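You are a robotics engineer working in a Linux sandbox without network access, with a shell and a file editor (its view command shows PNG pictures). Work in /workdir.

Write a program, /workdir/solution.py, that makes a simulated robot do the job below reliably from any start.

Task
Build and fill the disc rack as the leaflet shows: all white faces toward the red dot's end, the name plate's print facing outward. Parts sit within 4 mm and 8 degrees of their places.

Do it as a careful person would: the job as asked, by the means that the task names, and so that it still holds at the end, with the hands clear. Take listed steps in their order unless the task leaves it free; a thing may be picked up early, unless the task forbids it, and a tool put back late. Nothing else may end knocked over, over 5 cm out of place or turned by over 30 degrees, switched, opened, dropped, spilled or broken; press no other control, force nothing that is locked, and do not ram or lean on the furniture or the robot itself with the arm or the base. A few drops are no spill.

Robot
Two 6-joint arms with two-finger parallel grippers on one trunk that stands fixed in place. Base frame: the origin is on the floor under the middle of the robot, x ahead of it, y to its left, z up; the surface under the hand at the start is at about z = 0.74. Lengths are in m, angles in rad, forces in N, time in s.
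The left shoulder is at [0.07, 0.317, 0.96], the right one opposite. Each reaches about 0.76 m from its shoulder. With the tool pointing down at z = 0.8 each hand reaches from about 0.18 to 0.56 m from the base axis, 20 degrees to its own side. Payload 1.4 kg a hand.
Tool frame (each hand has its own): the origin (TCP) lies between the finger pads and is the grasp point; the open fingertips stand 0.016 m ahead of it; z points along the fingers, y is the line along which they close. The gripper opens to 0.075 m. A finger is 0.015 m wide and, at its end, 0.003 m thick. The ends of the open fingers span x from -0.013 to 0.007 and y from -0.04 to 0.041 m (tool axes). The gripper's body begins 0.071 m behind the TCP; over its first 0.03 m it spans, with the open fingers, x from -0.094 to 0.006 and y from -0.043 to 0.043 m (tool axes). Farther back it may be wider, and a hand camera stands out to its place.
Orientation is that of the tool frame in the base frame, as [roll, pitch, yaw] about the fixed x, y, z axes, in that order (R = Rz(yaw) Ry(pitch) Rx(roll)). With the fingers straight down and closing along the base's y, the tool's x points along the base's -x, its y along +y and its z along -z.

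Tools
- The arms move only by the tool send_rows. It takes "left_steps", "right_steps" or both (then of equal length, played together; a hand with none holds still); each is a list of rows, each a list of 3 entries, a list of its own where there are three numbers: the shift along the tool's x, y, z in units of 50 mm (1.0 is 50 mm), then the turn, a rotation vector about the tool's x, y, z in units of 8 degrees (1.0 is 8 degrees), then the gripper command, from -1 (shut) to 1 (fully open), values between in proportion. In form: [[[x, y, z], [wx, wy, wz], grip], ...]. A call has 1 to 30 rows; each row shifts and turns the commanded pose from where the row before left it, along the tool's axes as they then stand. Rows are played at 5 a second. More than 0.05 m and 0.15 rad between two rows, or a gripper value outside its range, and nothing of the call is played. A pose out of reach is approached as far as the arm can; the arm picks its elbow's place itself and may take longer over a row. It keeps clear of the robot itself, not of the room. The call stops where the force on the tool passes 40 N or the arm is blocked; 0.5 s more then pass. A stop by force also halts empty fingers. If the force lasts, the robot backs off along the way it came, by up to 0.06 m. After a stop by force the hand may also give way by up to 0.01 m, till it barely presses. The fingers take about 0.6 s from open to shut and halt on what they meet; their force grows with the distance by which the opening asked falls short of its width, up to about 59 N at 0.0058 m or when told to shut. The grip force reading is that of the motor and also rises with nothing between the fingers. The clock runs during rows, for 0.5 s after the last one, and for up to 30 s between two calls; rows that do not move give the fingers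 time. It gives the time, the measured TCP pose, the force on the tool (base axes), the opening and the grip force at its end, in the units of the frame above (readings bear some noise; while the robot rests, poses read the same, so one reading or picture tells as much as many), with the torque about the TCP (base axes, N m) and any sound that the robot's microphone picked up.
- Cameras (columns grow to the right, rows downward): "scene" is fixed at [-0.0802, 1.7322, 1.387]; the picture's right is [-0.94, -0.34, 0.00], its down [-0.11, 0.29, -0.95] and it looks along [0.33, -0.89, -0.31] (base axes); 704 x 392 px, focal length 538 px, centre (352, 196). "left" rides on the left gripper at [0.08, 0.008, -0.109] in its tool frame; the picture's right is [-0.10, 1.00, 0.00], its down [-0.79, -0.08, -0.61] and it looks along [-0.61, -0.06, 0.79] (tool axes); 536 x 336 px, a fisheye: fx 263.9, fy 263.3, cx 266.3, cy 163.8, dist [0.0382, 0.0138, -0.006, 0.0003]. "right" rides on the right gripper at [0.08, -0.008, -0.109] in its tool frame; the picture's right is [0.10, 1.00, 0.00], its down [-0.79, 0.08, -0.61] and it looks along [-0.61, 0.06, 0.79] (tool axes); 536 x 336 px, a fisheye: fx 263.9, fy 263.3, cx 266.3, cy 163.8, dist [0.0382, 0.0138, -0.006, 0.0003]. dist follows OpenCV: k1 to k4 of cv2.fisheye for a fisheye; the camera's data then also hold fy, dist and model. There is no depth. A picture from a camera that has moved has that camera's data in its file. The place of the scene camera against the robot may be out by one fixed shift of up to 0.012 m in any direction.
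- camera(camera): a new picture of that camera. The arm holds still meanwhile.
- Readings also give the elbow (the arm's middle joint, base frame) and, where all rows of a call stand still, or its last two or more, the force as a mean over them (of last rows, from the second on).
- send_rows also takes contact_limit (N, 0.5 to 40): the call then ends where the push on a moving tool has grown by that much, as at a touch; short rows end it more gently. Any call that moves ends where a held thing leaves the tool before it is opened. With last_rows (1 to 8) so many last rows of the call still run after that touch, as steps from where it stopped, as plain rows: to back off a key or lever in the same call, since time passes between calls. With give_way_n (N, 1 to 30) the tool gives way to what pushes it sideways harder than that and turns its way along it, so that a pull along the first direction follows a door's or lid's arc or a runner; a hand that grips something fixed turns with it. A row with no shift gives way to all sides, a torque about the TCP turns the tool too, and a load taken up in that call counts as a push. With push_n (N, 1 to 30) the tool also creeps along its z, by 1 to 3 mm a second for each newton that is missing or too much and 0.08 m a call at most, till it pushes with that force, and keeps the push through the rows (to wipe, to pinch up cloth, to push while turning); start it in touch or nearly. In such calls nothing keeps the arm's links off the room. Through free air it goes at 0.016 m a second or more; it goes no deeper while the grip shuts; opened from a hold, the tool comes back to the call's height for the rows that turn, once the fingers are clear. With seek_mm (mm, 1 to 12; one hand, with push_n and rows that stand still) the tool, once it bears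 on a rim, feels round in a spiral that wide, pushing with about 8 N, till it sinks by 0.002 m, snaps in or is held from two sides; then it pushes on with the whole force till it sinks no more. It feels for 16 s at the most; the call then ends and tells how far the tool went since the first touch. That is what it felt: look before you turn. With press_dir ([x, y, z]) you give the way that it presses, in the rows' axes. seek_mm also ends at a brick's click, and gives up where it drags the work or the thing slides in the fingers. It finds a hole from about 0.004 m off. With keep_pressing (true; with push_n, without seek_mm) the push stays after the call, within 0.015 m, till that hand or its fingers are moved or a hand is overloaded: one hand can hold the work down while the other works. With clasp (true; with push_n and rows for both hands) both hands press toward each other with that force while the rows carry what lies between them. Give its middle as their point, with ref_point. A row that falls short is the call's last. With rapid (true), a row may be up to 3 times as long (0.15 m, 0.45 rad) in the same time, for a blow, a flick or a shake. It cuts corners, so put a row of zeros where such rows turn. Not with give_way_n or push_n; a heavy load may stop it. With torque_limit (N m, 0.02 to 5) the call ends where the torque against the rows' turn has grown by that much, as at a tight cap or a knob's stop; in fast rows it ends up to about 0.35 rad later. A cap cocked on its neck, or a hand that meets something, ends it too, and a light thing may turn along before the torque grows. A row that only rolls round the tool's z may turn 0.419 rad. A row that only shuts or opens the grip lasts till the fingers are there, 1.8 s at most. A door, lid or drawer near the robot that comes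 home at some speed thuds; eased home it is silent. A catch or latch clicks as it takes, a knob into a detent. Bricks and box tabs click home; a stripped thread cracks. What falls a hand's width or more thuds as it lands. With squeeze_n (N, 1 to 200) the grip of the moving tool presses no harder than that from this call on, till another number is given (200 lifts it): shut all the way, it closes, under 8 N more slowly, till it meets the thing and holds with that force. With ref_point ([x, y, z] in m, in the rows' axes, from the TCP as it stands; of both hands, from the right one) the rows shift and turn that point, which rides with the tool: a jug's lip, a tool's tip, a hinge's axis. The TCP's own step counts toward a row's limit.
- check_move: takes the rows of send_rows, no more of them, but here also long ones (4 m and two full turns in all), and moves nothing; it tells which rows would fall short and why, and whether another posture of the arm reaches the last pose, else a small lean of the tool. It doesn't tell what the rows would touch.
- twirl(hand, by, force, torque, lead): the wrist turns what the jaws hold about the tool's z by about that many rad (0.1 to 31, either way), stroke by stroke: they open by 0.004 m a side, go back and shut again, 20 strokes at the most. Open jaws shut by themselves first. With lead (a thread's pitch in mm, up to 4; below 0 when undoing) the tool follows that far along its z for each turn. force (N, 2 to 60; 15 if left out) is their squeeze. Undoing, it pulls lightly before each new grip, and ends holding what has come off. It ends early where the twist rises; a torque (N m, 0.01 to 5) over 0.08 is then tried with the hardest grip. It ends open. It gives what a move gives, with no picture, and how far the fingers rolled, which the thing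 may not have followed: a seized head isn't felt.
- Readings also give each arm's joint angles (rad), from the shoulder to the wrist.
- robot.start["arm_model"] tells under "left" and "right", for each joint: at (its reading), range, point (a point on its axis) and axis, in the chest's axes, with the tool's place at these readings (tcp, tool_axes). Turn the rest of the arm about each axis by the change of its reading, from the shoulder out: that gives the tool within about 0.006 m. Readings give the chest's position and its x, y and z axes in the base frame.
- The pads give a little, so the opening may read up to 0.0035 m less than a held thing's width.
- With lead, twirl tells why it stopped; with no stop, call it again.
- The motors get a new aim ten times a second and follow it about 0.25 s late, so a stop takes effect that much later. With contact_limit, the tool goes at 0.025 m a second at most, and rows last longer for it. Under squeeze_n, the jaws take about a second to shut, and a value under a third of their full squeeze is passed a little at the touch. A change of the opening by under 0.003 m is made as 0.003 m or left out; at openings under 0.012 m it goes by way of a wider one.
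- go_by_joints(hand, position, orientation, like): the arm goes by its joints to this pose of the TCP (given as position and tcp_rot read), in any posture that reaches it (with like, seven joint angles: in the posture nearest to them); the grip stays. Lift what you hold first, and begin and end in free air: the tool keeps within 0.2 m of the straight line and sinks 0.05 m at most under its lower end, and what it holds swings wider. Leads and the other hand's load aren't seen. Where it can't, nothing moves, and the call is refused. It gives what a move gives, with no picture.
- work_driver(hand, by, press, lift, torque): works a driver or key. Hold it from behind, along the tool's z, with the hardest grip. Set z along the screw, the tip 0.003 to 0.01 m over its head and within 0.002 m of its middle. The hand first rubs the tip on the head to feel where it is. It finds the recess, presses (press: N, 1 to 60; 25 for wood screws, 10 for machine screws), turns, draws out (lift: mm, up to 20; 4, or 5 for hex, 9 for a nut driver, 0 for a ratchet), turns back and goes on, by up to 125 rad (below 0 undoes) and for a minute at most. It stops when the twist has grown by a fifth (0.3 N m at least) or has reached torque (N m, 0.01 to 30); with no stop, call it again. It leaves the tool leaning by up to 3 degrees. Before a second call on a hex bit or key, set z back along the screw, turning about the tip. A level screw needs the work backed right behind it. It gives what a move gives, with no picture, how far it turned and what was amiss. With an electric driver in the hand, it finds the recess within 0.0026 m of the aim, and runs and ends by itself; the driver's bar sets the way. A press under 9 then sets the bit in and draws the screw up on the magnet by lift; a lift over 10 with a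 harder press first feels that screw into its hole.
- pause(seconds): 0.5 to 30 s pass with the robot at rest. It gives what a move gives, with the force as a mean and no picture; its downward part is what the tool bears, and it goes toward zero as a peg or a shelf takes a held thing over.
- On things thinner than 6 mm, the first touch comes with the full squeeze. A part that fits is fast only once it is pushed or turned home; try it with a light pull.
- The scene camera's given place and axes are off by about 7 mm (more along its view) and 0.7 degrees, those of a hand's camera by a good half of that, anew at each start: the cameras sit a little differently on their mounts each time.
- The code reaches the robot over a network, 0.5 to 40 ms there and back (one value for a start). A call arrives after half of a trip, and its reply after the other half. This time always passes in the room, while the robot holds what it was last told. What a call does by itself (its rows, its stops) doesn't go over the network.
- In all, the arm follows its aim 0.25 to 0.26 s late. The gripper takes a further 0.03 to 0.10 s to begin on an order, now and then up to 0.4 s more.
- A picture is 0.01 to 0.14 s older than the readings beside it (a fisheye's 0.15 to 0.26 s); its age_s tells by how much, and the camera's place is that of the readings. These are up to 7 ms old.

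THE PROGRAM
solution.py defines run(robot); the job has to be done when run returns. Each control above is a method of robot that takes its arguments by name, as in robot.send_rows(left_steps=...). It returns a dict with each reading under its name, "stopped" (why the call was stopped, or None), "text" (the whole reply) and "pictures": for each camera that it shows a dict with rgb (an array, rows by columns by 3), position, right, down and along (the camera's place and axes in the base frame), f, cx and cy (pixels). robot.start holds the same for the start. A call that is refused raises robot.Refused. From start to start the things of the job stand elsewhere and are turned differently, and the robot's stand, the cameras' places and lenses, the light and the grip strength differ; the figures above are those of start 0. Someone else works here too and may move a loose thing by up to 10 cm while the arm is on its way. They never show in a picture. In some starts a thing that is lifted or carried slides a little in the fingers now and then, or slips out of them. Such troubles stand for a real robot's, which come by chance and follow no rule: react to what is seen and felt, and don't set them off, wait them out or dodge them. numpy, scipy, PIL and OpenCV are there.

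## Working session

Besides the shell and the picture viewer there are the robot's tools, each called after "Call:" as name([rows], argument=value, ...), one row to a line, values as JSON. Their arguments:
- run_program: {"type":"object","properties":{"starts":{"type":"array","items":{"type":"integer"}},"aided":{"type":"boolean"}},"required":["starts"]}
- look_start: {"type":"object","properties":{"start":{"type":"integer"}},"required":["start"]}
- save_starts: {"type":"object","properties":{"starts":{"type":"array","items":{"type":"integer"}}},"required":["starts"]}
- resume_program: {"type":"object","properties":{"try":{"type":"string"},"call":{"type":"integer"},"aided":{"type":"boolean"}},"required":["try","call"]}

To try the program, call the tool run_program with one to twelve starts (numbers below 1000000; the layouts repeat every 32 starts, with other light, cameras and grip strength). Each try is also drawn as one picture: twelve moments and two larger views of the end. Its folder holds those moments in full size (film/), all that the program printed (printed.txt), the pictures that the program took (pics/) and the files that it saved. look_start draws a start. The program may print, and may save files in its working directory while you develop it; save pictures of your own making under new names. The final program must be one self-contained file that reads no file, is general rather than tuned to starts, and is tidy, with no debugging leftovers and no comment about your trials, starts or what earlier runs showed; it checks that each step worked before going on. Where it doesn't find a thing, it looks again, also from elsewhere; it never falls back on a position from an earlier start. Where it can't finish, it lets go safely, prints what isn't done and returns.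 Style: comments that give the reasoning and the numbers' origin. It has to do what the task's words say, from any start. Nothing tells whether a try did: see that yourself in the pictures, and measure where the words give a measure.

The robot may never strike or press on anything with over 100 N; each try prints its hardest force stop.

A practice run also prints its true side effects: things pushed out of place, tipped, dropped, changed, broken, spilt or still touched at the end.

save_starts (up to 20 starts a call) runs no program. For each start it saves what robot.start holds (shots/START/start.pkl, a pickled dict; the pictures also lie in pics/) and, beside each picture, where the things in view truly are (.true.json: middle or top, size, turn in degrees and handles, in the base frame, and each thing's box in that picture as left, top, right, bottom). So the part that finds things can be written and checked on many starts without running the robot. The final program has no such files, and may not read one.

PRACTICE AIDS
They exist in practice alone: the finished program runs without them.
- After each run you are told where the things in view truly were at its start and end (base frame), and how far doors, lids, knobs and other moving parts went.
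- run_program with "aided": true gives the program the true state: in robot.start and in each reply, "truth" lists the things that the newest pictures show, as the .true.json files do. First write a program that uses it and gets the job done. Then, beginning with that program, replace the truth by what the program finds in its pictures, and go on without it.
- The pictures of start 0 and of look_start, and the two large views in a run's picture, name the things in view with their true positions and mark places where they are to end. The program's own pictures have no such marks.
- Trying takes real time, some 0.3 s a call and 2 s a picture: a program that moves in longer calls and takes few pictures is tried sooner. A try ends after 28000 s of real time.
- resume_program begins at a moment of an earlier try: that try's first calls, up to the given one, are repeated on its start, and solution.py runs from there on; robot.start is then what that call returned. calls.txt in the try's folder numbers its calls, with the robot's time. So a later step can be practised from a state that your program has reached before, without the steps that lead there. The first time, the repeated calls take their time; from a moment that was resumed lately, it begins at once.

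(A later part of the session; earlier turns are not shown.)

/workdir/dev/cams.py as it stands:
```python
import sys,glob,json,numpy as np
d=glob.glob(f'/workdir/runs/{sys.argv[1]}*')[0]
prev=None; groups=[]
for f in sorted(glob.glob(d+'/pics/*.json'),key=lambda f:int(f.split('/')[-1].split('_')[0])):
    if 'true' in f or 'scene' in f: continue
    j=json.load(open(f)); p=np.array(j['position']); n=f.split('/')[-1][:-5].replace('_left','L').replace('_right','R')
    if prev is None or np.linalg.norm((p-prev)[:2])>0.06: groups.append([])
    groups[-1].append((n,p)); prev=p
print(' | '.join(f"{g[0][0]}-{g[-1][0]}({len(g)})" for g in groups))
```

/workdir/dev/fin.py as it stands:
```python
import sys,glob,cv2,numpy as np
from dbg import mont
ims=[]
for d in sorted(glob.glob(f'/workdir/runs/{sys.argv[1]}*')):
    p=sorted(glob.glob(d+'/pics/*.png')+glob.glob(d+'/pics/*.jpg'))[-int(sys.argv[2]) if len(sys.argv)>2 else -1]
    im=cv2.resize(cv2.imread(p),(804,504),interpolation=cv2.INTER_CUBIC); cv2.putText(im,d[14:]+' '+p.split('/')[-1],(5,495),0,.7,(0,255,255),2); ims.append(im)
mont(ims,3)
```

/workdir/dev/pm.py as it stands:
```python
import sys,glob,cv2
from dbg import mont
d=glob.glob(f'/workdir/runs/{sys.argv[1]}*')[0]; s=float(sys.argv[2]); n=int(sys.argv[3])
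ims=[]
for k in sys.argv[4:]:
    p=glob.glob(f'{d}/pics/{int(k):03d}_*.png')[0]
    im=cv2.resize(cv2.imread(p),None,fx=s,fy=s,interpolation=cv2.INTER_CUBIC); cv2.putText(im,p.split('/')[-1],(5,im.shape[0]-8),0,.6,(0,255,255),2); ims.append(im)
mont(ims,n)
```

Call:
run_program(starts=[594,604,626,636,602,585,601,607,589,584,617,634])

```text
start 594: the program ran to its end; ended at 1049 s after 786 calls; force stops 0; side effects: none; picture: runs/052_start594/film.png
truly, at the start (base frame, m): rack plinth middle [0.625, -0.082, 0.761], turned 46.0 degrees; rack rail middle [0.445, -0.042, 0.764], turned -136.0 degrees; divider middle [0.6, 0.188, 0.767], turned -136.0 degrees; divider middle [0.574, 0.163, 0.767], turned -136.0 degrees; divider middle [0.548, 0.138, 0.767], turned -136.0 degrees; divider middle [0.522, 0.113, 0.767], turned -136.0 degrees; divider middle [0.646, 0.14, 0.767], turned -136.0 degrees; divider middle [0.62, 0.115, 0.767], turned -136.0 degrees; divider middle [0.594, 0.09, 0.767], turned -136.0 degrees; name plate middle [0.644, 0.064, 0.761], turned -136.0 degrees; show disc middle [0.286, -0.388, 0.745], turned -125.0 degrees; show disc middle [0.247, -0.232, 0.745], turned -151.0 degrees; show disc middle [0.261, -0.029, 0.745], turned 28.0 degrees; show disc middle [0.436, -0.153, 0.745], turned -134.0 degrees; show disc middle [0.354, -0.343, 0.745], turned -159.0 degrees; show disc middle [0.514, -0.416, 0.745], turned -131.0 degrees
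truly, at the end (base frame, m): rack plinth middle [0.401, -0.03, 0.761], turned 46.0 degrees; rack rail middle [0.388, -0.018, 0.792], turned -134.0 degrees; divider middle [0.347, -0.059, 0.795], turned -134.0 degrees; divider middle [0.361, -0.045, 0.795], turned -134.0 degrees; divider middle [0.374, -0.031, 0.795], turned -134.0 degrees; divider middle [0.388, -0.018, 0.795], turned -134.0 degrees; divider middle [0.401, -0.004, 0.795], turned -134.0 degrees; divider middle [0.415, 0.01, 0.795], turned -134.0 degrees; divider middle [0.428, 0.025, 0.795], turned -134.0 degrees; name plate middle [0.431, -0.06, 0.774], turned 46.0 degrees; show disc middle [0.408, 0.004, 0.809], turned 136.0 degrees; show disc middle [0.368, -0.038, 0.809], turned 136.0 degrees; show disc middle [0.34, -0.066, 0.809], turned 136.0 degrees; show disc middle [0.354, -0.051, 0.809], turned -44.0 degrees; show disc middle [0.422, 0.018, 0.809], turned -44.0 degrees; show disc middle [0.436, 0.032, 0.809], turned 136.0 degrees

start 604: the program ran to its end; ended at 1132 s after 874 calls; force stops 0; side effects: none; picture: runs/052_start604/film.png
truly, at the start (base frame, m): rack plinth middle [0.494, -0.138, 0.761], turned -87.0 degrees; rack rail middle [0.287, -0.332, 0.764], turned 146.0 degrees; divider middle [0.427, 0.203, 0.767], turned -102.0 degrees; divider middle [0.419, 0.168, 0.767], turned -102.0 degrees; divider middle [0.412, 0.133, 0.767], turned -102.0 degrees; divider middle [0.404, 0.098, 0.767], turned -102.0 degrees; divider middle [0.491, 0.189, 0.767], turned -102.0 degrees; divider middle [0.484, 0.154, 0.767], turned -102.0 degrees; divider middle [0.476, 0.119, 0.767], turned -102.0 degrees; name plate middle [0.533, 0.125, 0.761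], turned -102.0 degrees; show disc middle [0.263, -0.083, 0.745], turned 85.0 degrees; show disc middle [0.336, -0.457, 0.745], turned -80.0 degrees; show disc middle [0.287, -0.536, 0.745], turned 11.0 degrees; show disc middle [0.44, -0.359, 0.745], turned -94.0 degrees; show disc middle [0.438, -0.459, 0.745], turned -95.0 degrees; show disc middle [0.553, -0.504, 0.745], turned -3.0 degrees
truly, at the end (base frame, m): rack plinth middle [0.494, -0.138, 0.761], turned -87.0 degrees; rack rail middle [0.512, -0.137, 0.792], turned 93.0 degrees; divider middle [0.509, -0.079, 0.795], turned -87.0 degrees; divider middle [0.511, -0.118, 0.795], turned -87.0 degrees; divider middle [0.512, -0.137, 0.795], turned -87.0 degrees; divider middle [0.512, -0.157, 0.795], turned -87.0 degrees; divider middle [0.513, -0.176, 0.795], turned -87.0 degrees; divider middle [0.514, -0.196, 0.795], turned -87.0 degrees; name plate middle [0.452, -0.14, 0.774], turned -87.0 degrees; show disc middle [0.508, -0.069, 0.809], turned -177.0 degrees; show disc middle [0.51, -0.108, 0.809], turned 2.0 degrees; show disc middle [0.512, -0.127, 0.809], turned -177.0 degrees; show disc middle [0.51, -0.089, 0.809], turned 3.0 degrees; show disc middle [0.512, -0.147, 0.809], turned 3.0 degrees; show disc middle [0.515, -0.206, 0.809], turned -177.0 degrees; show disc middle [0.513, -0.167, 0.809], turned 3.0 degrees

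start 626: the program ran to its end; ended at 1082 s after 827 calls; force stops 0; side effects: none; picture: runs/052_start626/film.png
truly, at the start (base frame, m): rack plinth middle [0.625, -0.082, 0.761], turned 46.0 degrees; rack rail middle [0.445, -0.042, 0.764], turned -136.0 degrees; divider middle [0.6, 0.188, 0.767], turned -136.0 degrees; divider middle [0.574, 0.163, 0.767], turned -136.0 degrees; divider middle [0.548, 0.138, 0.767], turned -136.0 degrees; divider middle [0.522, 0.113, 0.767], turned -136.0 degrees; divider middle [0.646, 0.14, 0.767], turned -136.0 degrees; divider middle [0.62, 0.115, 0.767], turned -136.0 degrees; divider middle [0.594, 0.09, 0.767], turned -136.0 degrees; name plate middle [0.644, 0.064, 0.761], turned -136.0 degrees; show disc middle [0.286, -0.388, 0.745], turned -125.0 degrees; show disc middle [0.247, -0.232, 0.745], turned -151.0 degrees; show disc middle [0.261, -0.029, 0.745], turned 28.0 degrees; show disc middle [0.436, -0.153, 0.745], turned -134.0 degrees; show disc middle [0.354, -0.343, 0.745], turned -159.0 degrees; show disc middle [0.514, -0.416, 0.745], turned -131.0 degrees
truly, at the end (base frame, m): rack plinth middle [0.4, -0.028, 0.761], turned 46.0 degrees; rack rail middle [0.387, -0.016, 0.792], turned -134.0 degrees; divider middle [0.346, -0.058, 0.795], turned -134.0 degrees; divider middle [0.36, -0.044, 0.795], turned -134.0 degrees; divider middle [0.373, -0.03, 0.795], turned -134.0 degrees; divider middle [0.387, -0.016, 0.795], turned -134.0 degrees; divider middle [0.401, -0.002, 0.795], turned -134.0 degrees; divider middle [0.414, 0.012, 0.795], turned -134.0 degrees; divider middle [0.427, 0.026, 0.795], turned -134.0 degrees; name plate middle [0.43, -0.057, 0.774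], turned 46.0 degrees; show disc middle [0.407, 0.005, 0.809], turned 136.0 degrees; show disc middle [0.366, -0.037, 0.809], turned 136.0 degrees; show disc middle [0.339, -0.065, 0.809], turned 136.0 degrees; show disc middle [0.353, -0.051, 0.809], turned -44.0 degrees; show disc middle [0.42, 0.019, 0.809], turned -44.0 degrees; show disc middle [0.433, 0.033, 0.809], turned 136.0 degrees
Trying again, as the divider no. 5 does not show in its place.
Trying again, as the disc no. 1 is out of reach.

start 636: the program ran to its end; ended at 1219 s after 989 calls; force stops 0; side effects: none; picture: runs/052_start636/film.png
truly, at the start (base frame, m): rack plinth middle [0.494, -0.138, 0.761], turned -87.0 degrees; rack rail middle [0.288, -0.332, 0.764], turned 146.0 degrees; divider middle [0.427, 0.203, 0.767], turned -102.0 degrees; divider middle [0.419, 0.168, 0.767], turned -102.0 degrees; divider middle [0.412, 0.133, 0.767], turned -102.0 degrees; divider middle [0.404, 0.098, 0.767], turned -102.0 degrees; divider middle [0.491, 0.19, 0.767], turned -102.0 degrees; divider middle [0.484, 0.154, 0.767], turned -102.0 degrees; divider middle [0.476, 0.119, 0.767], turned -102.0 degrees; name plate middle [0.533, 0.126, 0.761], turned -102.0 degrees; show disc middle [0.263, -0.082, 0.745], turned 85.0 degrees; show disc middle [0.336, -0.457, 0.745], turned -80.0 degrees; show disc middle [0.287, -0.536, 0.745], turned 11.0 degrees; show disc middle [0.44, -0.358, 0.745], turned -94.0 degrees; show disc middle [0.438, -0.459, 0.745], turned -95.0 degrees; show disc middle [0.553, -0.504, 0.745], turned -3.0 degrees
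truly, at the end (base frame, m): rack plinth middle [0.494, -0.138, 0.761], turned -87.0 degrees; rack rail middle [0.512, -0.137, 0.792], turned 93.0 degrees; divider middle [0.509, -0.079, 0.795], turned -87.0 degrees; divider middle [0.51, -0.098, 0.795], turned -87.0 degrees; divider middle [0.511, -0.117, 0.795], turned -87.0 degrees; divider middle [0.512, -0.137, 0.795], turned -87.0 degrees; divider middle [0.513, -0.157, 0.795], turned -87.0 degrees; divider middle [0.514, -0.176, 0.795], turned -87.0 degrees; divider middle [0.514, -0.196, 0.795], turned -87.0 degrees; name plate middle [0.453, -0.14, 0.774], turned -87.0 degrees; show disc middle [0.509, -0.069, 0.809], turned -178.0 degrees; show disc middle [0.51, -0.108, 0.809], turned 3.0 degrees; show disc middle [0.511, -0.126, 0.809], turned 3.0 degrees; show disc middle [0.509, -0.089, 0.809], turned -177.0 degrees; show disc middle [0.512, -0.146, 0.809], turned 3.0 degrees; show disc middle [0.515, -0.206, 0.809], turned -178.0 degrees

start 602: the program ran to its end; ended at 833 s after 671 calls; force stops 0; side effects: none; picture: runs/052_start602/film.png
truly, at the start (base frame, m): rack plinth middle [0.451, 0.318, 0.761], turned -99.0 degrees; rack rail middle [0.268, 0.249, 0.764], turned -80.0 degrees; divider middle [0.426, 0.686, 0.767], turned -125.0 degrees; divider middle [0.406, 0.657, 0.767], turned -125.0 degrees; divider middle [0.385, 0.627, 0.767], turned -125.0 degrees; divider middle [0.365, 0.597, 0.767], turned -125.0 degrees; divider middle [0.48, 0.648, 0.767], turned -125.0 degrees; divider middle [0.46, 0.619, 0.767], turned -125.0 degrees; divider middle [0.439, 0.589, 0.767], turned -125.0 degrees; name plate middle [0.494, 0.573, 0.761], turned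 -125.0 degrees; show disc middle [0.338, -0.055, 0.745], turned 174.0 degrees; show disc middle [0.254, 0.057, 0.745], turned -92.0 degrees; show disc middle [0.534, -0.002, 0.745], turned -12.0 degrees; show disc middle [0.407, 0.126, 0.745], turned -82.0 degrees; show disc middle [0.423, 0.038, 0.745], turned -103.0 degrees; show disc middle [0.424, -0.061, 0.745], turned -151.0 degrees
truly, at the end (base frame, m): rack plinth middle [0.451, 0.318, 0.761], turned -99.0 degrees; rack rail middle [0.468, 0.314, 0.792], turned -99.0 degrees; divider middle [0.462, 0.276, 0.795], turned 81.0 degrees; divider middle [0.459, 0.257, 0.795], turned -99.0 degrees; name plate middle [0.409, 0.324, 0.774], turned -99.0 degrees; show disc middle [0.476, 0.362, 0.809], turned 172.0 degrees; show disc middle [0.478, 0.382, 0.809], turned -9.0 degrees; show disc middle [0.46, 0.267, 0.809], turned -9.0 degrees; show disc middle [0.47, 0.324, 0.809], turned 171.0 degrees; show disc middle [0.472, 0.343, 0.809], turned 171.0 degrees; show disc middle [0.466, 0.305, 0.809], turned -9.0 degrees; show disc middle [0.463, 0.286, 0.809], turned 171.0 degrees; show disc middle [0.457, 0.246, 0.809], turned 171.0 degrees; slotted block middle [0.438, 0.612, 0.748], turned -125.0 degrees
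Trying again, as no free place is known for the rail.

start 585: the program ran to its end; ended at 862 s after 741 calls; force stops 0; side effects: none; picture: runs/052_start585/film.png
truly, at the start (base frame, m): rack plinth middle [0.422, 0.23, 0.761], turned -91.0 degrees; rack rail middle [0.222, 0.202, 0.764], turned -121.0 degrees; divider middle [0.324, 0.534, 0.767], turned -72.0 degrees; divider middle [0.336, 0.5, 0.767], turned -72.0 degrees; divider middle [0.347, 0.465, 0.767], turned -72.0 degrees; divider middle [0.358, 0.431, 0.767], turned -72.0 degrees; divider middle [0.387, 0.554, 0.767], turned -72.0 degrees; divider middle [0.398, 0.52, 0.767], turned -72.0 degrees; divider middle [0.41, 0.486, 0.767], turned -72.0 degrees; name plate middle [0.455, 0.52, 0.761], turned -72.0 degrees; show disc middle [0.254, -0.019, 0.745], turned -20.0 degrees; show disc middle [0.18, -0.032, 0.745], turned -102.0 degrees; show disc middle [0.369, -0.186, 0.745], turned -22.0 degrees; show disc middle [0.401, 0.021, 0.745], turned -70.0 degrees; show disc middle [0.343, -0.096, 0.745], turned -70.0 degrees; show disc middle [0.24, -0.159, 0.745], turned -92.0 degrees
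truly, at the end (base frame, m): rack plinth middle [0.422, 0.23, 0.761], turned -91.0 degrees; rack rail middle [0.439, 0.229, 0.792], turned 89.0 degrees; divider middle [0.439, 0.229, 0.795], turned -91.0 degrees; divider middle [0.439, 0.21, 0.795], turned -91.0 degrees; divider middle [0.439, 0.19, 0.795], turned -91.0 degrees; divider middle [0.438, 0.171, 0.795], turned -91.0 degrees; name plate middle [0.38, 0.231, 0.774], turned -91.0 degrees; show disc middle [0.44, 0.279, 0.809], turned -1.0 degrees; show disc middle [0.44, 0.298, 0.809], turned -1.0 degrees; show disc middle [0.438, 0.201, 0.809], turned -1.0 degrees; show disc middle [0.439, 0.22, 0.809], turned 179.0 degrees; show disc middle [0.439, 0.239, 0.809], turned 179.0 degrees; show disc middle [0.44, 0.259, 0.809], turned -1.0 degrees; show disc middle [0.438, 0.181, 0.809], turned 179.0 degrees; show disc middle [0.438, 0.161, 0.809], turned 179.0 degrees; slotted block middle [0.391, 0.499, 0.748], turned -72.0 degrees
Trying again, as no free place is known for the rail.

start 601: the program ran to its end; ended at 901 s after 720 calls; force stops 0; side effects: none; picture: runs/052_start601/film.png
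truly, at the start (base frame, m): rack plinth middle [0.385, 0.206, 0.761], turned -90.0 degrees; rack rail middle [0.241, 0.262, 0.764], turned 70.0 degrees; divider middle [0.35, 0.604, 0.767], turned -111.0 degrees; divider middle [0.337, 0.571, 0.767], turned -111.0 degrees; divider middle [0.325, 0.537, 0.767], turned -111.0 degrees; divider middle [0.312, 0.503, 0.767], turned -111.0 degrees; divider middle [0.412, 0.581, 0.767], turned -111.0 degrees; divider middle [0.399, 0.547, 0.767], turned -111.0 degrees; divider middle [0.386, 0.514, 0.767], turned -111.0 degrees; name plate middle [0.443, 0.511, 0.761], turned -111.0 degrees; show disc middle [0.204, -0.136, 0.745], turned 173.0 degrees; show disc middle [0.302, -0.102, 0.745], turned -89.0 degrees; show disc middle [0.242, 0.098, 0.745], turned 111.0 degrees; show disc middle [0.366, 0.011, 0.745], turned -86.0 degrees; show disc middle [0.295, 0.019, 0.745], turned -95.0 degrees; show disc middle [0.396, -0.106, 0.745], turned -116.0 degrees
truly, at the end (base frame, m): rack plinth middle [0.437, 0.205, 0.761], turned -90.0 degrees; rack rail middle [0.455, 0.205, 0.792], turned 90.0 degrees; divider middle [0.454, 0.225, 0.795], turned -90.0 degrees; divider middle [0.455, 0.205, 0.795], turned -90.0 degrees; divider middle [0.455, 0.186, 0.795], turned -90.0 degrees; divider middle [0.455, 0.166, 0.795], turned -90.0 degrees; divider middle [0.455, 0.147, 0.795], turned -90.0 degrees; name plate middle [0.395, 0.205, 0.774], turned -90.0 degrees; show disc middle [0.455, 0.273, 0.809], turned 180.0 degrees; show disc middle [0.455, 0.216, 0.809], turned -180.0 degrees; show disc middle [0.454, 0.254, 0.809], turned 180.0 degrees; show disc middle [0.455, 0.175, 0.809], turned 180.0 degrees; show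 disc middle [0.456, 0.235, 0.809], turned 180.0 degrees; show disc middle [0.455, 0.157, 0.809], turned 0.0 degrees; show disc middle [0.455, 0.196, 0.809], turned 180.0 degrees; show disc middle [0.454, 0.137, 0.809], turned 180.0 degrees
Trying again, as no free place is known for the rail.

start 607: the program ran to its end; ended at 840 s after 717 calls; force stops 0; side effects: none; picture: runs/052_start607/film.png
truly, at the start (base frame, m): rack plinth middle [0.553, 0.172, 0.761], turned -83.0 degrees; rack rail middle [0.356, 0.26, 0.764], turned -71.0 degrees; divider middle [0.541, 0.521, 0.767], turned -112.0 degrees; divider middle [0.528, 0.488, 0.767], turned -112.0 degrees; divider middle [0.514, 0.454, 0.767], turned -112.0 degrees; divider middle [0.501, 0.421, 0.767], turned -112.0 degrees; divider middle [0.603, 0.496, 0.767], turned -112.0 degrees; divider middle [0.589, 0.463, 0.767], turned -112.0 degrees; divider middle [0.576, 0.43, 0.767], turned -112.0 degrees; name plate middle [0.633, 0.426, 0.761], turned -112.0 degrees; show disc middle [0.348, -0.171, 0.745], turned 154.0 degrees; show disc middle [0.447, -0.17, 0.745], turned -74.0 degrees; show disc middle [0.342, 0.045, 0.745], turned 171.0 degrees; show disc middle [0.504, -0.021, 0.745], turned -76.0 degrees; show disc middle [0.519, -0.2, 0.745], turned -118.0 degrees; show disc middle [0.431, -0.026, 0.745], turned -89.0 degrees
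truly, at the end (base frame, m): rack plinth middle [0.495, 0.165, 0.761], turned -83.0 degrees; rack rail middle [0.512, 0.167, 0.792], turned -83.0 degrees; divider middle [0.505, 0.226, 0.795], turned -83.0 degrees; divider middle [0.508, 0.206, 0.795], turned -83.0 degrees; divider middle [0.51, 0.187, 0.795], turned -83.0 degrees; divider middle [0.513, 0.167, 0.795], turned -83.0 degrees; divider middle [0.515, 0.148, 0.795], turned -83.0 degrees; name plate middle [0.453, 0.16, 0.774], turned -83.0 degrees; show disc middle [0.507, 0.217, 0.809], turned -173.0 degrees; show disc middle [0.512, 0.177, 0.809], turned -173.0 degrees; show disc middle [0.503, 0.235, 0.809], turned -173.0 degrees; show disc middle [0.513, 0.158, 0.809], turned -173.0 degrees; show disc middle [0.515, 0.139, 0.809], turned -173.0 degrees; show disc middle [0.508, 0.197, 0.809], turned 7.0 degrees; show disc middle [0.518, 0.119, 0.809], turned -173.0 degrees; show disc middle [0.521, 0.1, 0.809], turned 7.0 degrees

start 589: the program ran to its end; ended at 1037 s after 903 calls; force stops 0; side effects: none; picture: runs/052_start589/film.png
truly, at the start (base frame, m): rack plinth middle [0.655, 0.172, 0.761], turned -92.0 degrees; rack rail middle [0.443, 0.154, 0.764], turned 32.0 degrees; divider middle [0.383, 0.406, 0.767], turned -74.0 degrees; divider middle [0.393, 0.372, 0.767], turned -74.0 degrees; divider middle [0.402, 0.337, 0.767], turned -74.0 degrees; divider middle [0.412, 0.302, 0.767], turned -74.0 degrees; divider middle [0.446, 0.424, 0.767], turned -74.0 degrees; divider middle [0.456, 0.39, 0.767], turned -74.0 degrees; divider middle [0.466, 0.355, 0.767], turned -74.0 degrees; name plate middle [0.513, 0.387, 0.761], turned -74.0 degrees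; show disc middle [0.37, -0.012, 0.745], turned -114.0 degrees; show disc middle [0.504, -0.102, 0.745], turned -58.0 degrees; show disc middle [0.414, -0.278, 0.745], turned -141.0 degrees; show disc middle [0.489, 0.032, 0.745], turned -70.0 degrees; show disc middle [0.628, -0.107, 0.745], turned -64.0 degrees; show disc middle [0.574, -0.334, 0.745], turned 57.0 degrees
truly, at the end (base frame, m): rack plinth middle [0.478, 0.115, 0.761], turned -91.0 degrees; rack rail middle [0.496, 0.115, 0.792], turned 89.0 degrees; divider middle [0.497, 0.174, 0.795], turned -91.0 degrees; divider middle [0.496, 0.154, 0.795], turned -91.0 degrees; divider middle [0.496, 0.135, 0.795], turned -91.0 degrees; divider middle [0.496, 0.115, 0.795], turned -91.0 degrees; name plate middle [0.436, 0.116, 0.774], turned -91.0 degrees; show disc middle [0.498, 0.165, 0.809], turned -1.0 degrees; show disc middle [0.495, 0.106, 0.809], turned 179.0 degrees; show disc middle [0.496, 0.125, 0.809], turned -1.0 degrees; show disc middle [0.497, 0.183, 0.809], turned 179.0 degrees; show disc middle [0.494, 0.067, 0.809], turned 179.0 degrees; show disc middle [0.494, 0.047, 0.809], turned 179.0 degrees; show disc middle [0.496, 0.145, 0.809], turned 179.0 degrees; show disc middle [0.495, 0.086, 0.809], turned -1.0 degrees; slotted block middle [0.448, 0.369, 0.748], turned -74.0 degrees
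Trying again, as the rail has slipped out of the fingers.
Trying again, as the hand stays 6 mm off its aim at the rail.

start 584: the program ran to its end; ended at 876 s after 746 calls; force stops 0; side effects: none; picture: runs/052_start584/film.png
truly, at the start (base frame, m): rack plinth middle [0.516, 0.105, 0.761], turned -86.0 degrees; rack rail middle [0.323, 0.18, 0.764], turned -48.0 degrees; divider middle [0.429, 0.442, 0.767], turned -77.0 degrees; divider middle [0.437, 0.407, 0.767], turned -77.0 degrees; divider middle [0.445, 0.372, 0.767], turned -77.0 degrees; divider middle [0.454, 0.337, 0.767], turned -77.0 degrees; divider middle [0.493, 0.457, 0.767], turned -77.0 degrees; divider middle [0.501, 0.422, 0.767], turned -77.0 degrees; divider middle [0.51, 0.387, 0.767], turned -77.0 degrees; name plate middle [0.558, 0.417, 0.761], turned -77.0 degrees; show disc middle [0.748, -0.266, 0.745], turned 124.0 degrees; show disc middle [0.411, -0.151, 0.745], turned -65.0 degrees; show disc middle [0.333, 0.024, 0.745], turned 105.0 degrees; show disc middle [0.492, -0.088, 0.745], turned -90.0 degrees; show disc middle [0.508, -0.214, 0.745], turned -116.0 degrees; show disc middle [0.398, -0.051, 0.745], turned -172.0 degrees
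truly, at the end (base frame, m): rack plinth middle [0.48, 0.138, 0.761], turned -85.0 degrees; rack rail middle [0.497, 0.139, 0.792], turned -85.0 degrees; divider middle [0.492, 0.198, 0.795], turned -86.0 degrees; divider middle [0.494, 0.178, 0.795], turned -86.0 degrees; divider middle [0.495, 0.159, 0.795], turned -85.0 degrees; divider middle [0.497, 0.139, 0.795], turned -85.0 degrees; name plate middle [0.438, 0.135, 0.774], turned -86.0 degrees; show disc middle [0.503, 0.071, 0.809], turned -175.0 degrees; show disc middle [0.495, 0.169, 0.809], turned -176.0 degrees; show disc middle [0.491, 0.208, 0.809], turned -175.0 degrees; show disc middle [0.496, 0.15, 0.809], turned -175.0 degrees; show disc middle [0.499, 0.11, 0.809], turned -176.0 degrees; show disc middle [0.493, 0.187, 0.809], turned -176.0 degrees; show disc middle [0.501, 0.091, 0.809], turned -175.0 degrees; show disc middle [0.497, 0.13, 0.809], turned 5.0 degrees; slotted block middle [0.492, 0.401, 0.748], turned -77.0 degrees

start 617: the program ran to its end; ended at 903 s after 748 calls; force stops 0; side effects: none; picture: runs/052_start617/film.png
truly, at the start (base frame, m): rack plinth middle [0.422, 0.23, 0.761], turned -91.0 degrees; rack rail middle [0.222, 0.202, 0.764], turned -121.0 degrees; divider middle [0.324, 0.534, 0.767], turned -72.0 degrees; divider middle [0.336, 0.5, 0.767], turned -72.0 degrees; divider middle [0.347, 0.465, 0.767], turned -72.0 degrees; divider middle [0.358, 0.431, 0.767], turned -72.0 degrees; divider middle [0.387, 0.554, 0.767], turned -72.0 degrees; divider middle [0.398, 0.52, 0.767], turned -72.0 degrees; divider middle [0.41, 0.486, 0.767], turned -72.0 degrees; name plate middle [0.455, 0.52, 0.761], turned -72.0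 degrees; show disc middle [0.254, -0.019, 0.745], turned -20.0 degrees; show disc middle [0.18, -0.032, 0.745], turned -102.0 degrees; show disc middle [0.369, -0.186, 0.745], turned -22.0 degrees; show disc middle [0.401, 0.021, 0.745], turned -70.0 degrees; show disc middle [0.343, -0.096, 0.745], turned -70.0 degrees; show disc middle [0.24, -0.159, 0.745], turned -92.0 degrees
truly, at the end (base frame, m): rack plinth middle [0.422, 0.23, 0.761], turned -91.0 degrees; rack rail middle [0.439, 0.23, 0.792], turned -91.0 degrees; divider middle [0.439, 0.23, 0.795], turned -91.0 degrees; divider middle [0.439, 0.21, 0.795], turned -91.0 degrees; divider middle [0.439, 0.191, 0.795], turned -91.0 degrees; divider middle [0.438, 0.172, 0.795], turned -91.0 degrees; name plate middle [0.38, 0.231, 0.774], turned -91.0 degrees; show disc middle [0.44, 0.279, 0.809], turned -1.0 degrees; show disc middle [0.44, 0.299, 0.809], turned -1.0 degrees; show disc middle [0.439, 0.2, 0.809], turned -1.0 degrees; show disc middle [0.439, 0.221, 0.809], turned 179.0 degrees; show disc middle [0.44, 0.24, 0.809], turned 179.0 degrees; show disc middle [0.44, 0.259, 0.809], turned -1.0 degrees; show disc middle [0.438, 0.182, 0.809], turned 179.0 degrees; show disc middle [0.438, 0.161, 0.809], turned 179.0 degrees; slotted block middle [0.391, 0.499, 0.748], turned -72.0 degrees

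start 634: the program ran to its end; ended at 829 s after 685 calls; force stops 0; side effects: none; picture: runs/052_start634/film.png
truly, at the start (base frame, m): rack plinth middle [0.451, 0.318, 0.761], turned -99.0 degrees; rack rail middle [0.268, 0.249, 0.764], turned -80.0 degrees; divider middle [0.426, 0.686, 0.767], turned -125.0 degrees; divider middle [0.406, 0.657, 0.767], turned -125.0 degrees; divider middle [0.385, 0.627, 0.767], turned -125.0 degrees; divider middle [0.365, 0.597, 0.767], turned -125.0 degrees; divider middle [0.48, 0.648, 0.767], turned -125.0 degrees; divider middle [0.46, 0.619, 0.767], turned -125.0 degrees; divider middle [0.439, 0.589, 0.767], turned -125.0 degrees; name plate middle [0.494, 0.573, 0.761], turned -125.0 degrees; show disc middle [0.338, -0.055, 0.745], turned 174.0 degrees; show disc middle [0.254, 0.057, 0.745], turned -92.0 degrees; show disc middle [0.534, -0.002, 0.745], turned -12.0 degrees; show disc middle [0.407, 0.126, 0.745], turned -82.0 degrees; show disc middle [0.423, 0.038, 0.745], turned -103.0 degrees; show disc middle [0.424, -0.061, 0.745], turned -151.0 degrees
truly, at the end (base frame, m): rack plinth middle [0.451, 0.318, 0.761], turned -99.0 degrees; rack rail middle [0.468, 0.315, 0.792], turned -99.0 degrees; divider middle [0.465, 0.296, 0.795], turned 81.0 degrees; divider middle [0.462, 0.277, 0.795], turned 81.0 degrees; divider middle [0.459, 0.258, 0.795], turned -99.0 degrees; name plate middle [0.409, 0.325, 0.774], turned -99.0 degrees; show disc middle [0.476, 0.363, 0.809], turned 171.0 degrees; show disc middle [0.479, 0.383, 0.809], turned -9.0 degrees; show disc middle [0.46, 0.267, 0.809], turned -9.0 degrees; show disc middle [0.47, 0.325, 0.809], turned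 171.0 degrees; show disc middle [0.473, 0.344, 0.809], turned 171.0 degrees; show disc middle [0.467, 0.306, 0.809], turned -9.0 degrees; show disc middle [0.464, 0.287, 0.809], turned 171.0 degrees; show disc middle [0.458, 0.247, 0.809], turned 171.0 degrees; slotted block middle [0.438, 0.612, 0.748], turned -125.0 degrees
Trying again, as no free place is known for the rail.
```

```bash
cd /workdir/dev && sed -i "s|p=sorted(glob.glob(d+'/pics/\*.png')+glob.glob(d+'/pics/\*.jpg'))|p=sorted(glob.glob(d+'/pics/*.png')+glob.glob(d+'/pics/*.jpg'),key=lambda q:int(q.split('/')[-1].split('_')[0]))|" fin.py && python3 fin.py 052; cd ..; cmp solution.py runs/052_start634/solution.py && cmp solution.py runs/049_start544/solution.py && echo same; cat runs/049_*/printed.txt runs/05[012]_*/printed.txt | sort | uniq -c; grep -l slipped runs/049_*/printed.txt runs/05[012]_*/printed.txt; grep -n -B6 -A22 "Refused" solution.py
```

```text
same
     10 Trying again, as no free place is known for the rail.
      1 Trying again, as the disc no. 1 is out of reach.
      1 Trying again, as the divider no. 5 does not show in its place.
      1 Trying again, as the divider no. 6 does not go in.
      1 Trying again, as the hand stays 6 mm off its aim at the rail.
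      1 Trying again, as the plinth is not where it was.
      3 Trying again, as the rail has slipped out of the fingers.
      2 Trying again, as the rail is not where it was.
runs/049_start553/printed.txt
runs/052_start589/printed.txt
1201-    def send(self, rows):
1202-        grip = min(2 * self.asked_opening / WIDEST - 1, 1.0)
1203-        rows = [[list(row[:3, 3] / 0.05), list(turn_of(row) / (8 * DEG)), grip] for row in rows]
1204-        for first in range(0, len(rows), 30):
1205-            try:
1206-                reply = self.robot.send_rows(**{self.name + "_steps": rows[first:first + 30]})
1207:            except self.robot.Refused as refusal:
1208-                raise Setback(f"a move was refused ({refusal})") from refusal
1209-            for member in self.belief.members:
1210-                if isinstance(member, Arm):
1211-                    member.read(reply)
1212-            if reply["stopped"] or "out of reach" in reply["text"]:
1213-                break
1214-        return reply
1215-
1216-    def move(self, *goals, stride=0.035, opening=None, rest=0):
1217-        """Go straight through the goals. The rows are reckoned from where the arm is read to be,
1218-        while they act on what it was last told, so each move also makes up for the last one's lag.
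1219-        Against a hindrance these lags would add up to a hard push. So their sum, the strain, is
1220-        cut back to the 6 mm that the joints' friction can call for."""
1221-        if opening is not None:
1222-            self.asked_opening = opening
1223-        excess = self.strain * max(0, 1 - 6 * MM / (length(self.strain) + 1e-9))
1224-        start, last, rows = self.reading, shift(*excess) @ self.reading, []
1225-        for goal in goals or [self.world()]:
1226-            aim = self.reading_for(goal)
1227-            way = inverse(last) @ aim
1228-            count = 1 + int(max(length(way[:3, 3]) / stride, length(turn_of(way)) / 0.145))
1229-            stations = [blend(last, aim, k / count) for k in range(count + 1)]
```

View /workdir/v/m.png

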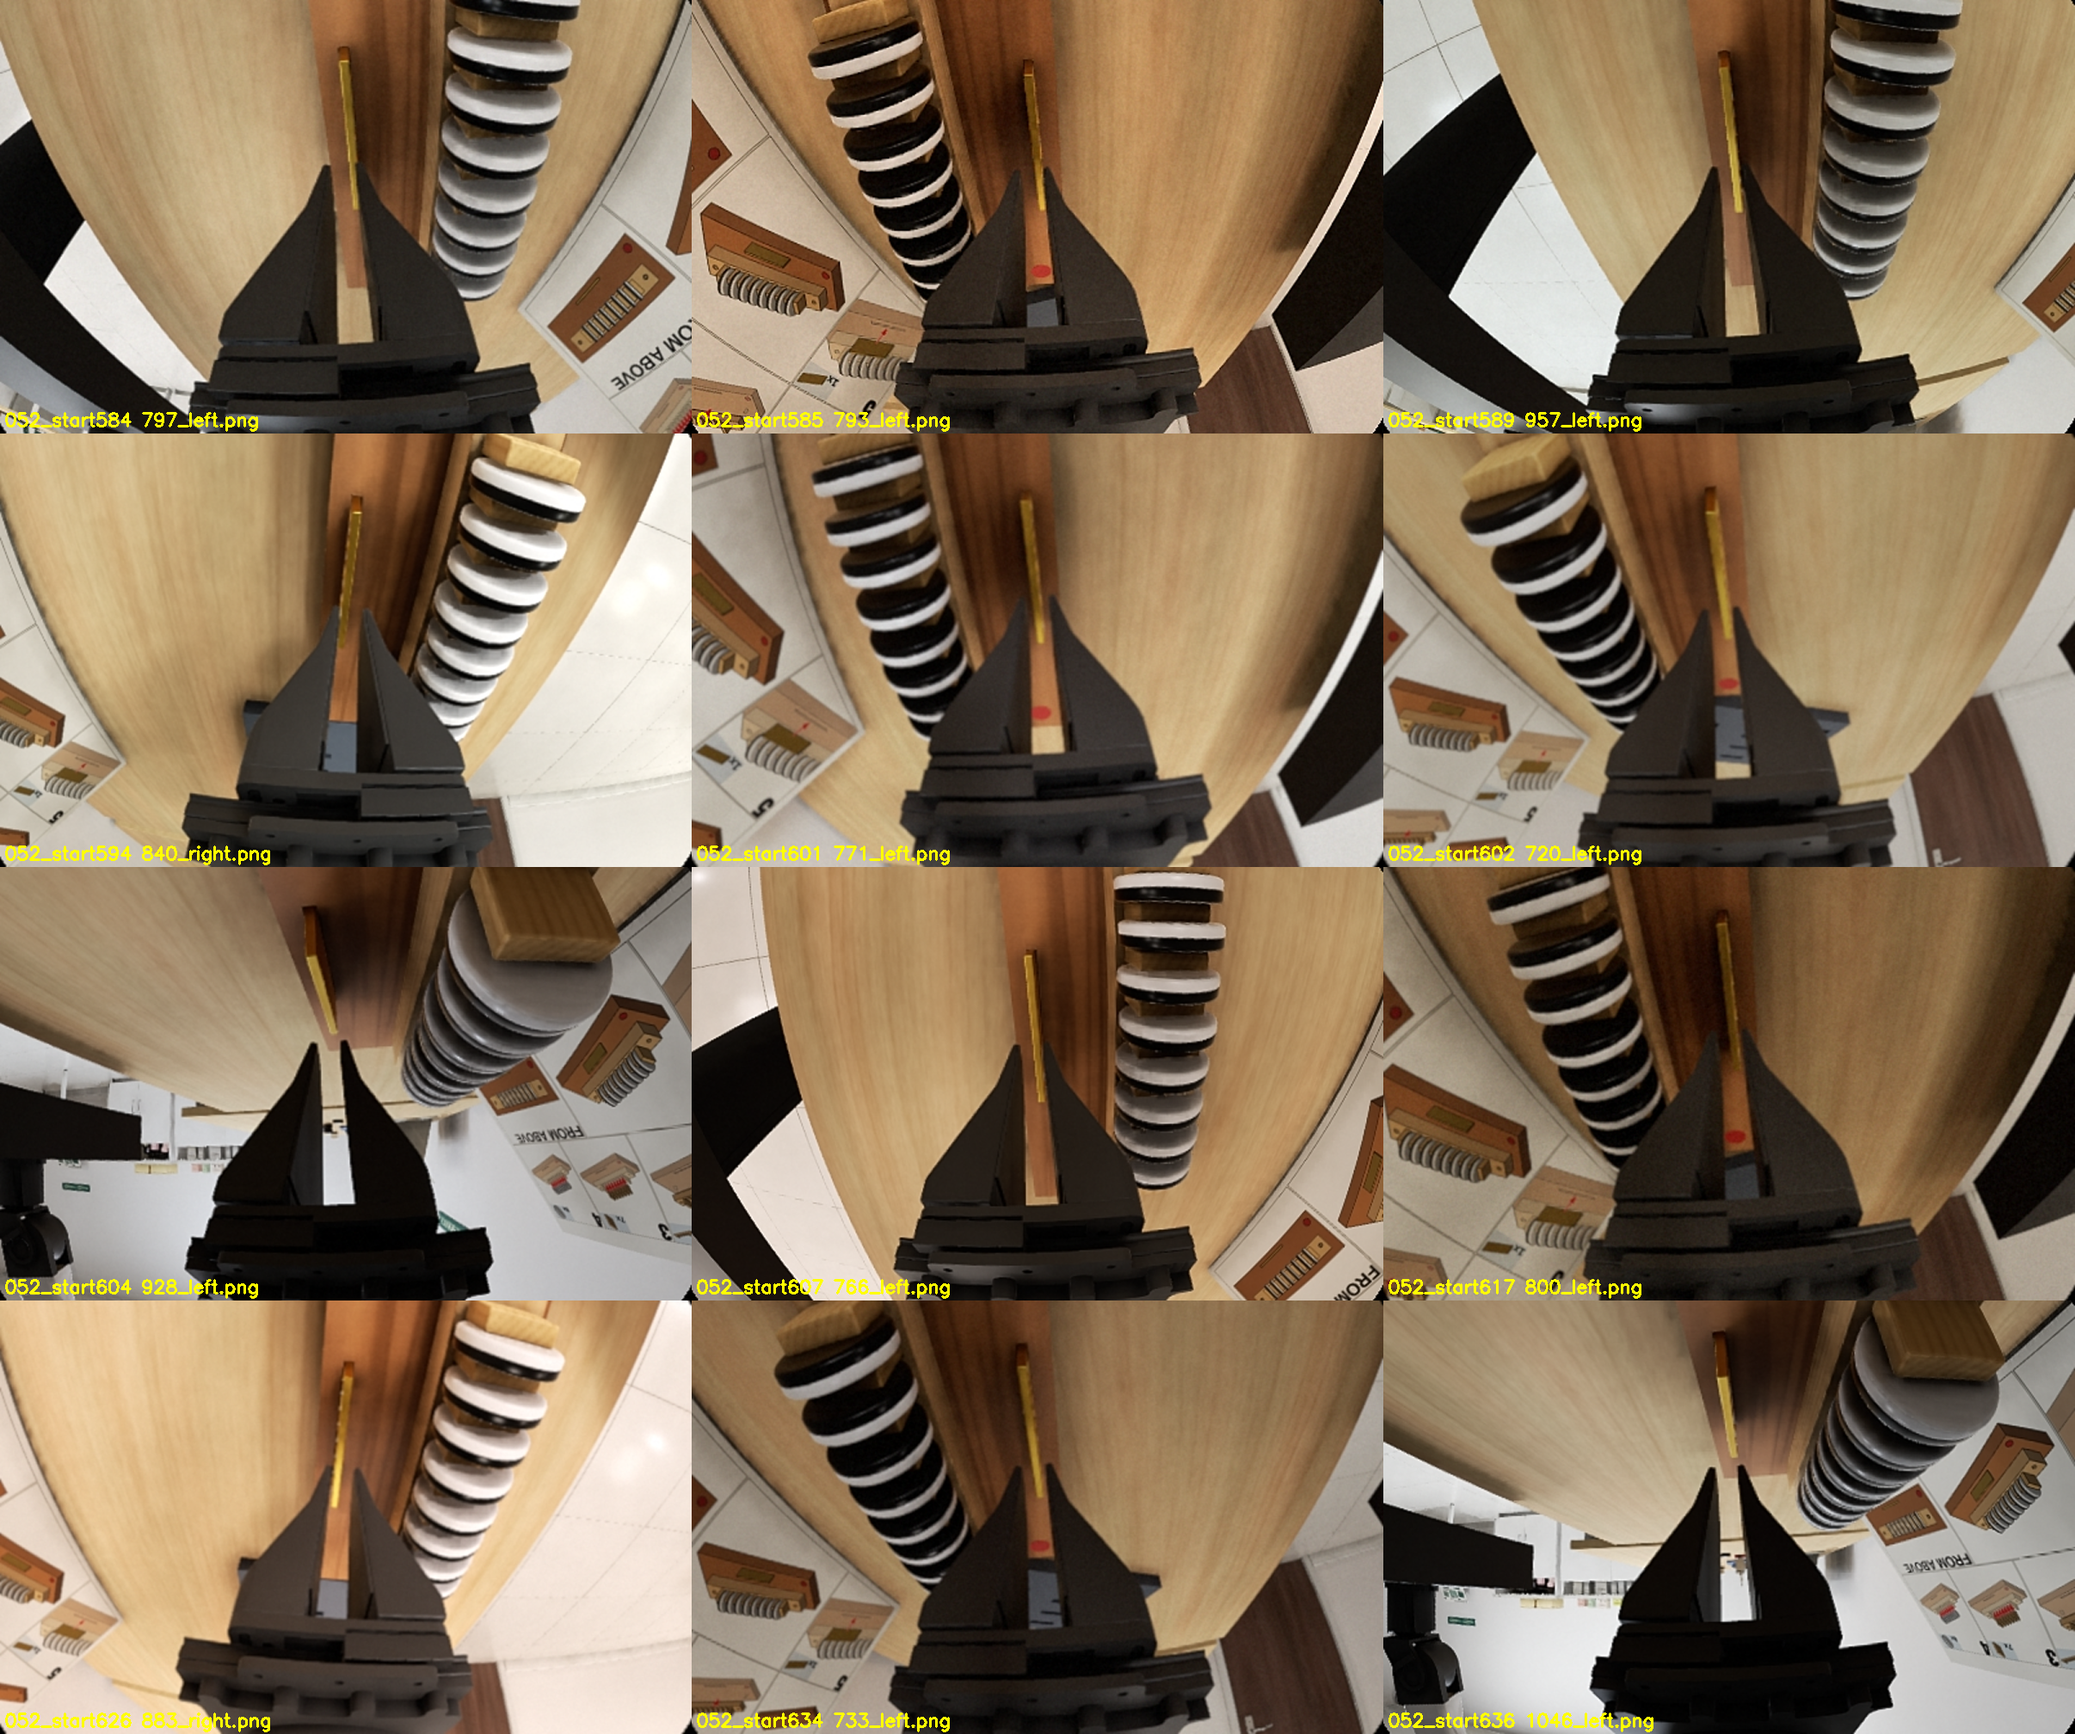

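```bash
cd /workdir/dev && ls ../runs/052_start589/pics/*.png | head -50 | xargs -n1 basename | tr '\n' ' '; echo; python3 cams.py 052_start626 | head -70
```

```text
000_left.png 000_right.png 000_scene.png 005_left.png 010_right.png 014_right.png 019_left.png 024_right.png 029_left.png 034_right.png 039_left.png 043_left.png 045_left.png 047_left.png 063_right.png 065_right.png 067_right.png 082_left.png 086_left.png 089_left.png 092_left.png 094_left.png 098_left.png 106_left.png 110_left.png 112_left.png 114_left.png 117_left.png 120_left.png 132_left.png 136_left.png 139_left.png 142_left.png 146_left.png 149_left.png 152_left.png 155_left.png 160_left.png 163_left.png 166_left.png 169_left.png 172_left.png 179_left.png 182_left.png 184_left.png 187_left.png 189_left.png 192_left.png 194_left.png 196_left.png 
000L-000L(1) | 000R-000R(1) | 005L-005L(1) | 010R-010R(1) | 014R-014R(1) | 019L-019L(1) | 024R-024R(1) | 029L-029L(1) | 034R-034R(1) | 039L-039L(1) | 043L-043L(1) | 048R-048R(1) | 052R-065R(6) | 079R-083R(3) | 098L-113L(6) | 125L-130L(3) | 137L-143L(4) | 149L-154L(2) | 157L-161L(3) | 168L-185L(7) | 189L-193L(3) | 200L-212L(6) | 216L-220L(3) | 226L-240L(6) | 244L-251L(4) | 257L-309L(19) | 312L-320L(4) | 327L-348L(9) | 353R-353R(1) | 358L-362L(3) | 368L-381L(6) | 384L-389L(3) | 395L-412L(7) | 416R-421R(3) | 427R-427R(1) | 430L-436L(3) | 444L-454L(5) | 458L-468L(5) | 474L-474L(1) | 477R-485R(4) | 494R-511R(7) | 514R-518R(3) | 524R-524R(1) | 527L-532L(3) | 540L-554L(6) | 559R-561R(2) | 566R-566R(1) | 569R-571R(2) | 576R-576R(1) | 580R-582R(2) | 587R-587R(1) | 590R-597R(3) | 601R-603R(2) | 608R-608R(1) | 611R-615R(3) | 621R-621R(1) | 624L-630L(3) | 637L-659R(9) | 665R-665R(1) | 668L-673L(3) | 680L-690L(5) | 695R-699R(3) | 705R-705R(1) | 708L-713L(3) | 721L-737L(7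) | 741R-746R(3) | 752R-752R(1) | 755L-760L(3) | 768L-779L(5) | 783R-787R(3) | 793R-793R(1) | 796L-805L(4) | 812L-825L(6) | 828L-828L(1) | 832R-847R(6) | 859R-864R(3) | 871R-883R(6)
```

```bash
cd /workdir/dev && python3 pm.py 052_start589 0.9 4 86 92 98 106 110 120 132 142 && cp ../v/m.png ../v/a.png && python3 pm.py 052_start626 0.9 4 240 251 257 305 309 312 320 348 2>&1 | tail -1; ls ../runs/052_start626/pics/{2[5-9],30}*.png | xargs -n1 basename | tr '\n' ' '
```

```text
251_left.png 257_left.png 259_left.png 263_left.png 265_left.png 269_left.png 272_left.png 275_left.png 278_left.png 280_left.png 283_left.png 286_left.png 288_left.png 292_left.png 294_left.png 298_left.png 300_left.png 303_left.png 305_left.png 309_left.png 
```

View /workdir/v/a.png

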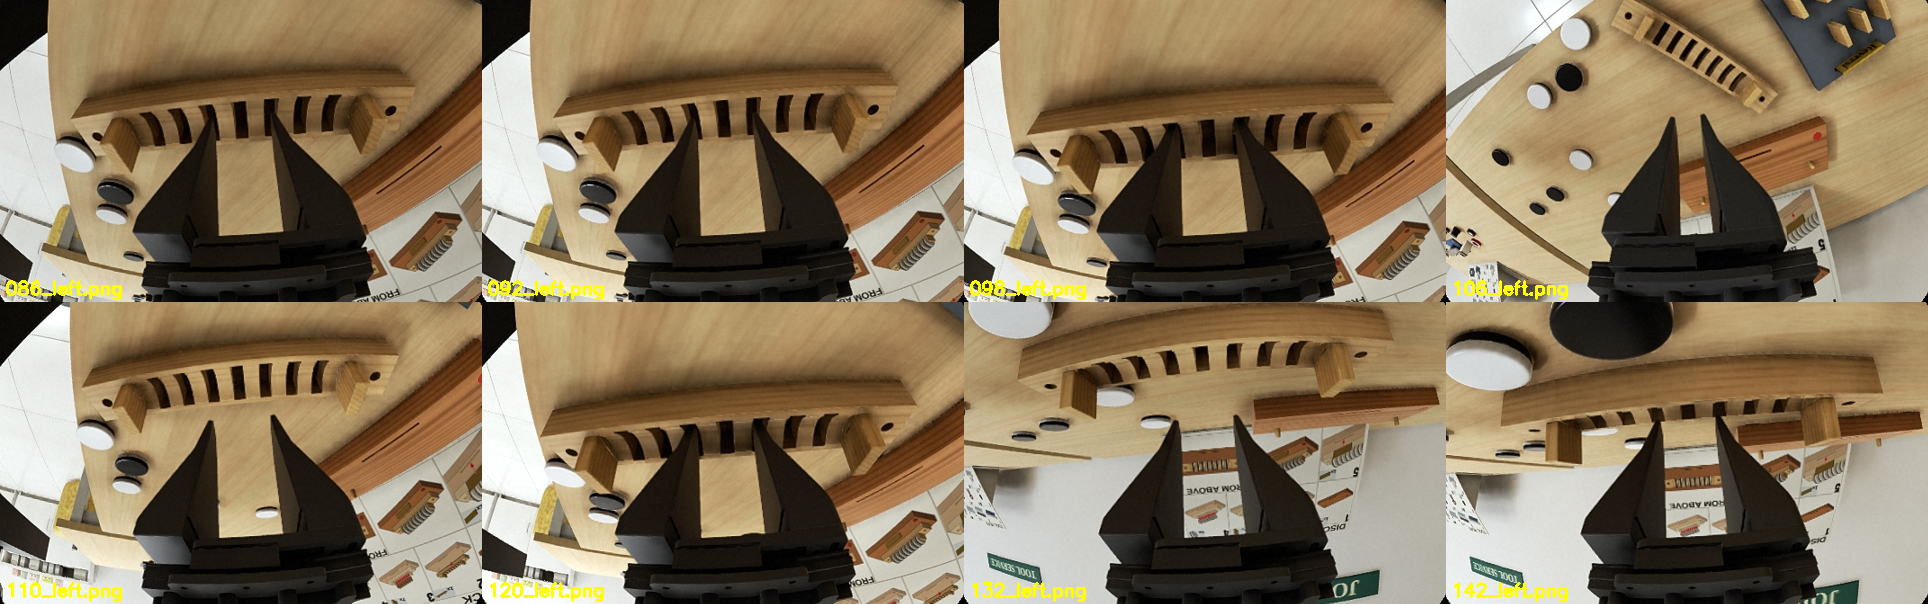

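```bash
cd /workdir/dev && python3 pm.py 052_start626 0.9 4 257 269 280 292 300 305 309 312
```

```text
(no output)
```

View /workdir/v/m.png

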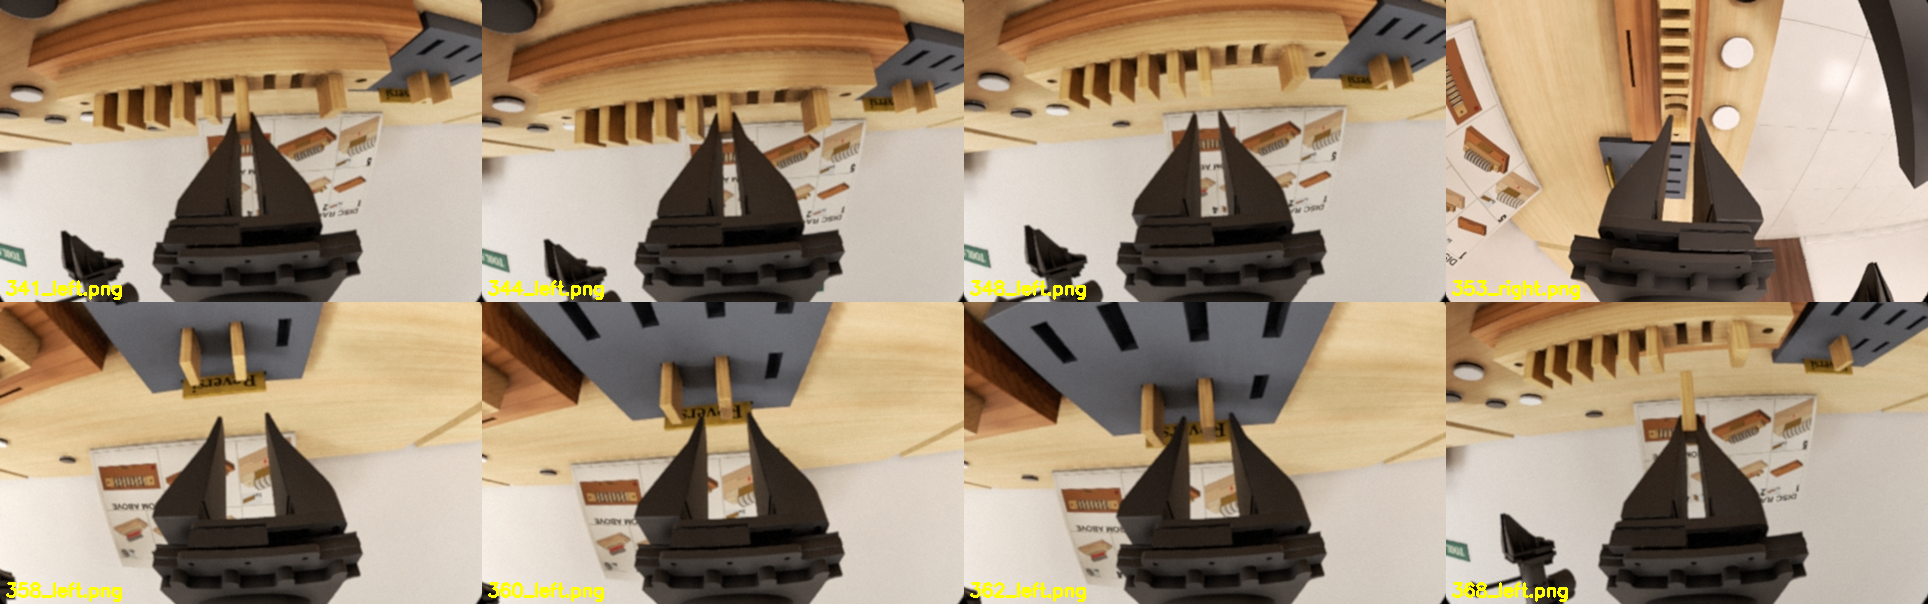

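```bash
cd /workdir/dev && cp ../v/m.png ../v/b.png; n=$(ls ../runs/052_start626/pics/*.png | xargs -n1 basename | cut -d_ -f1 | awk '$1>=340 && $1<=368' | tr '\n' ' '); echo $n; python3 pm.py 052_start626 0.9 4 $(echo $n | tr ' ' '\n' | tail -8) && cp ../v/m.png ../v/c.png
```

```text
341 344 348 353 358 360 362 368
```

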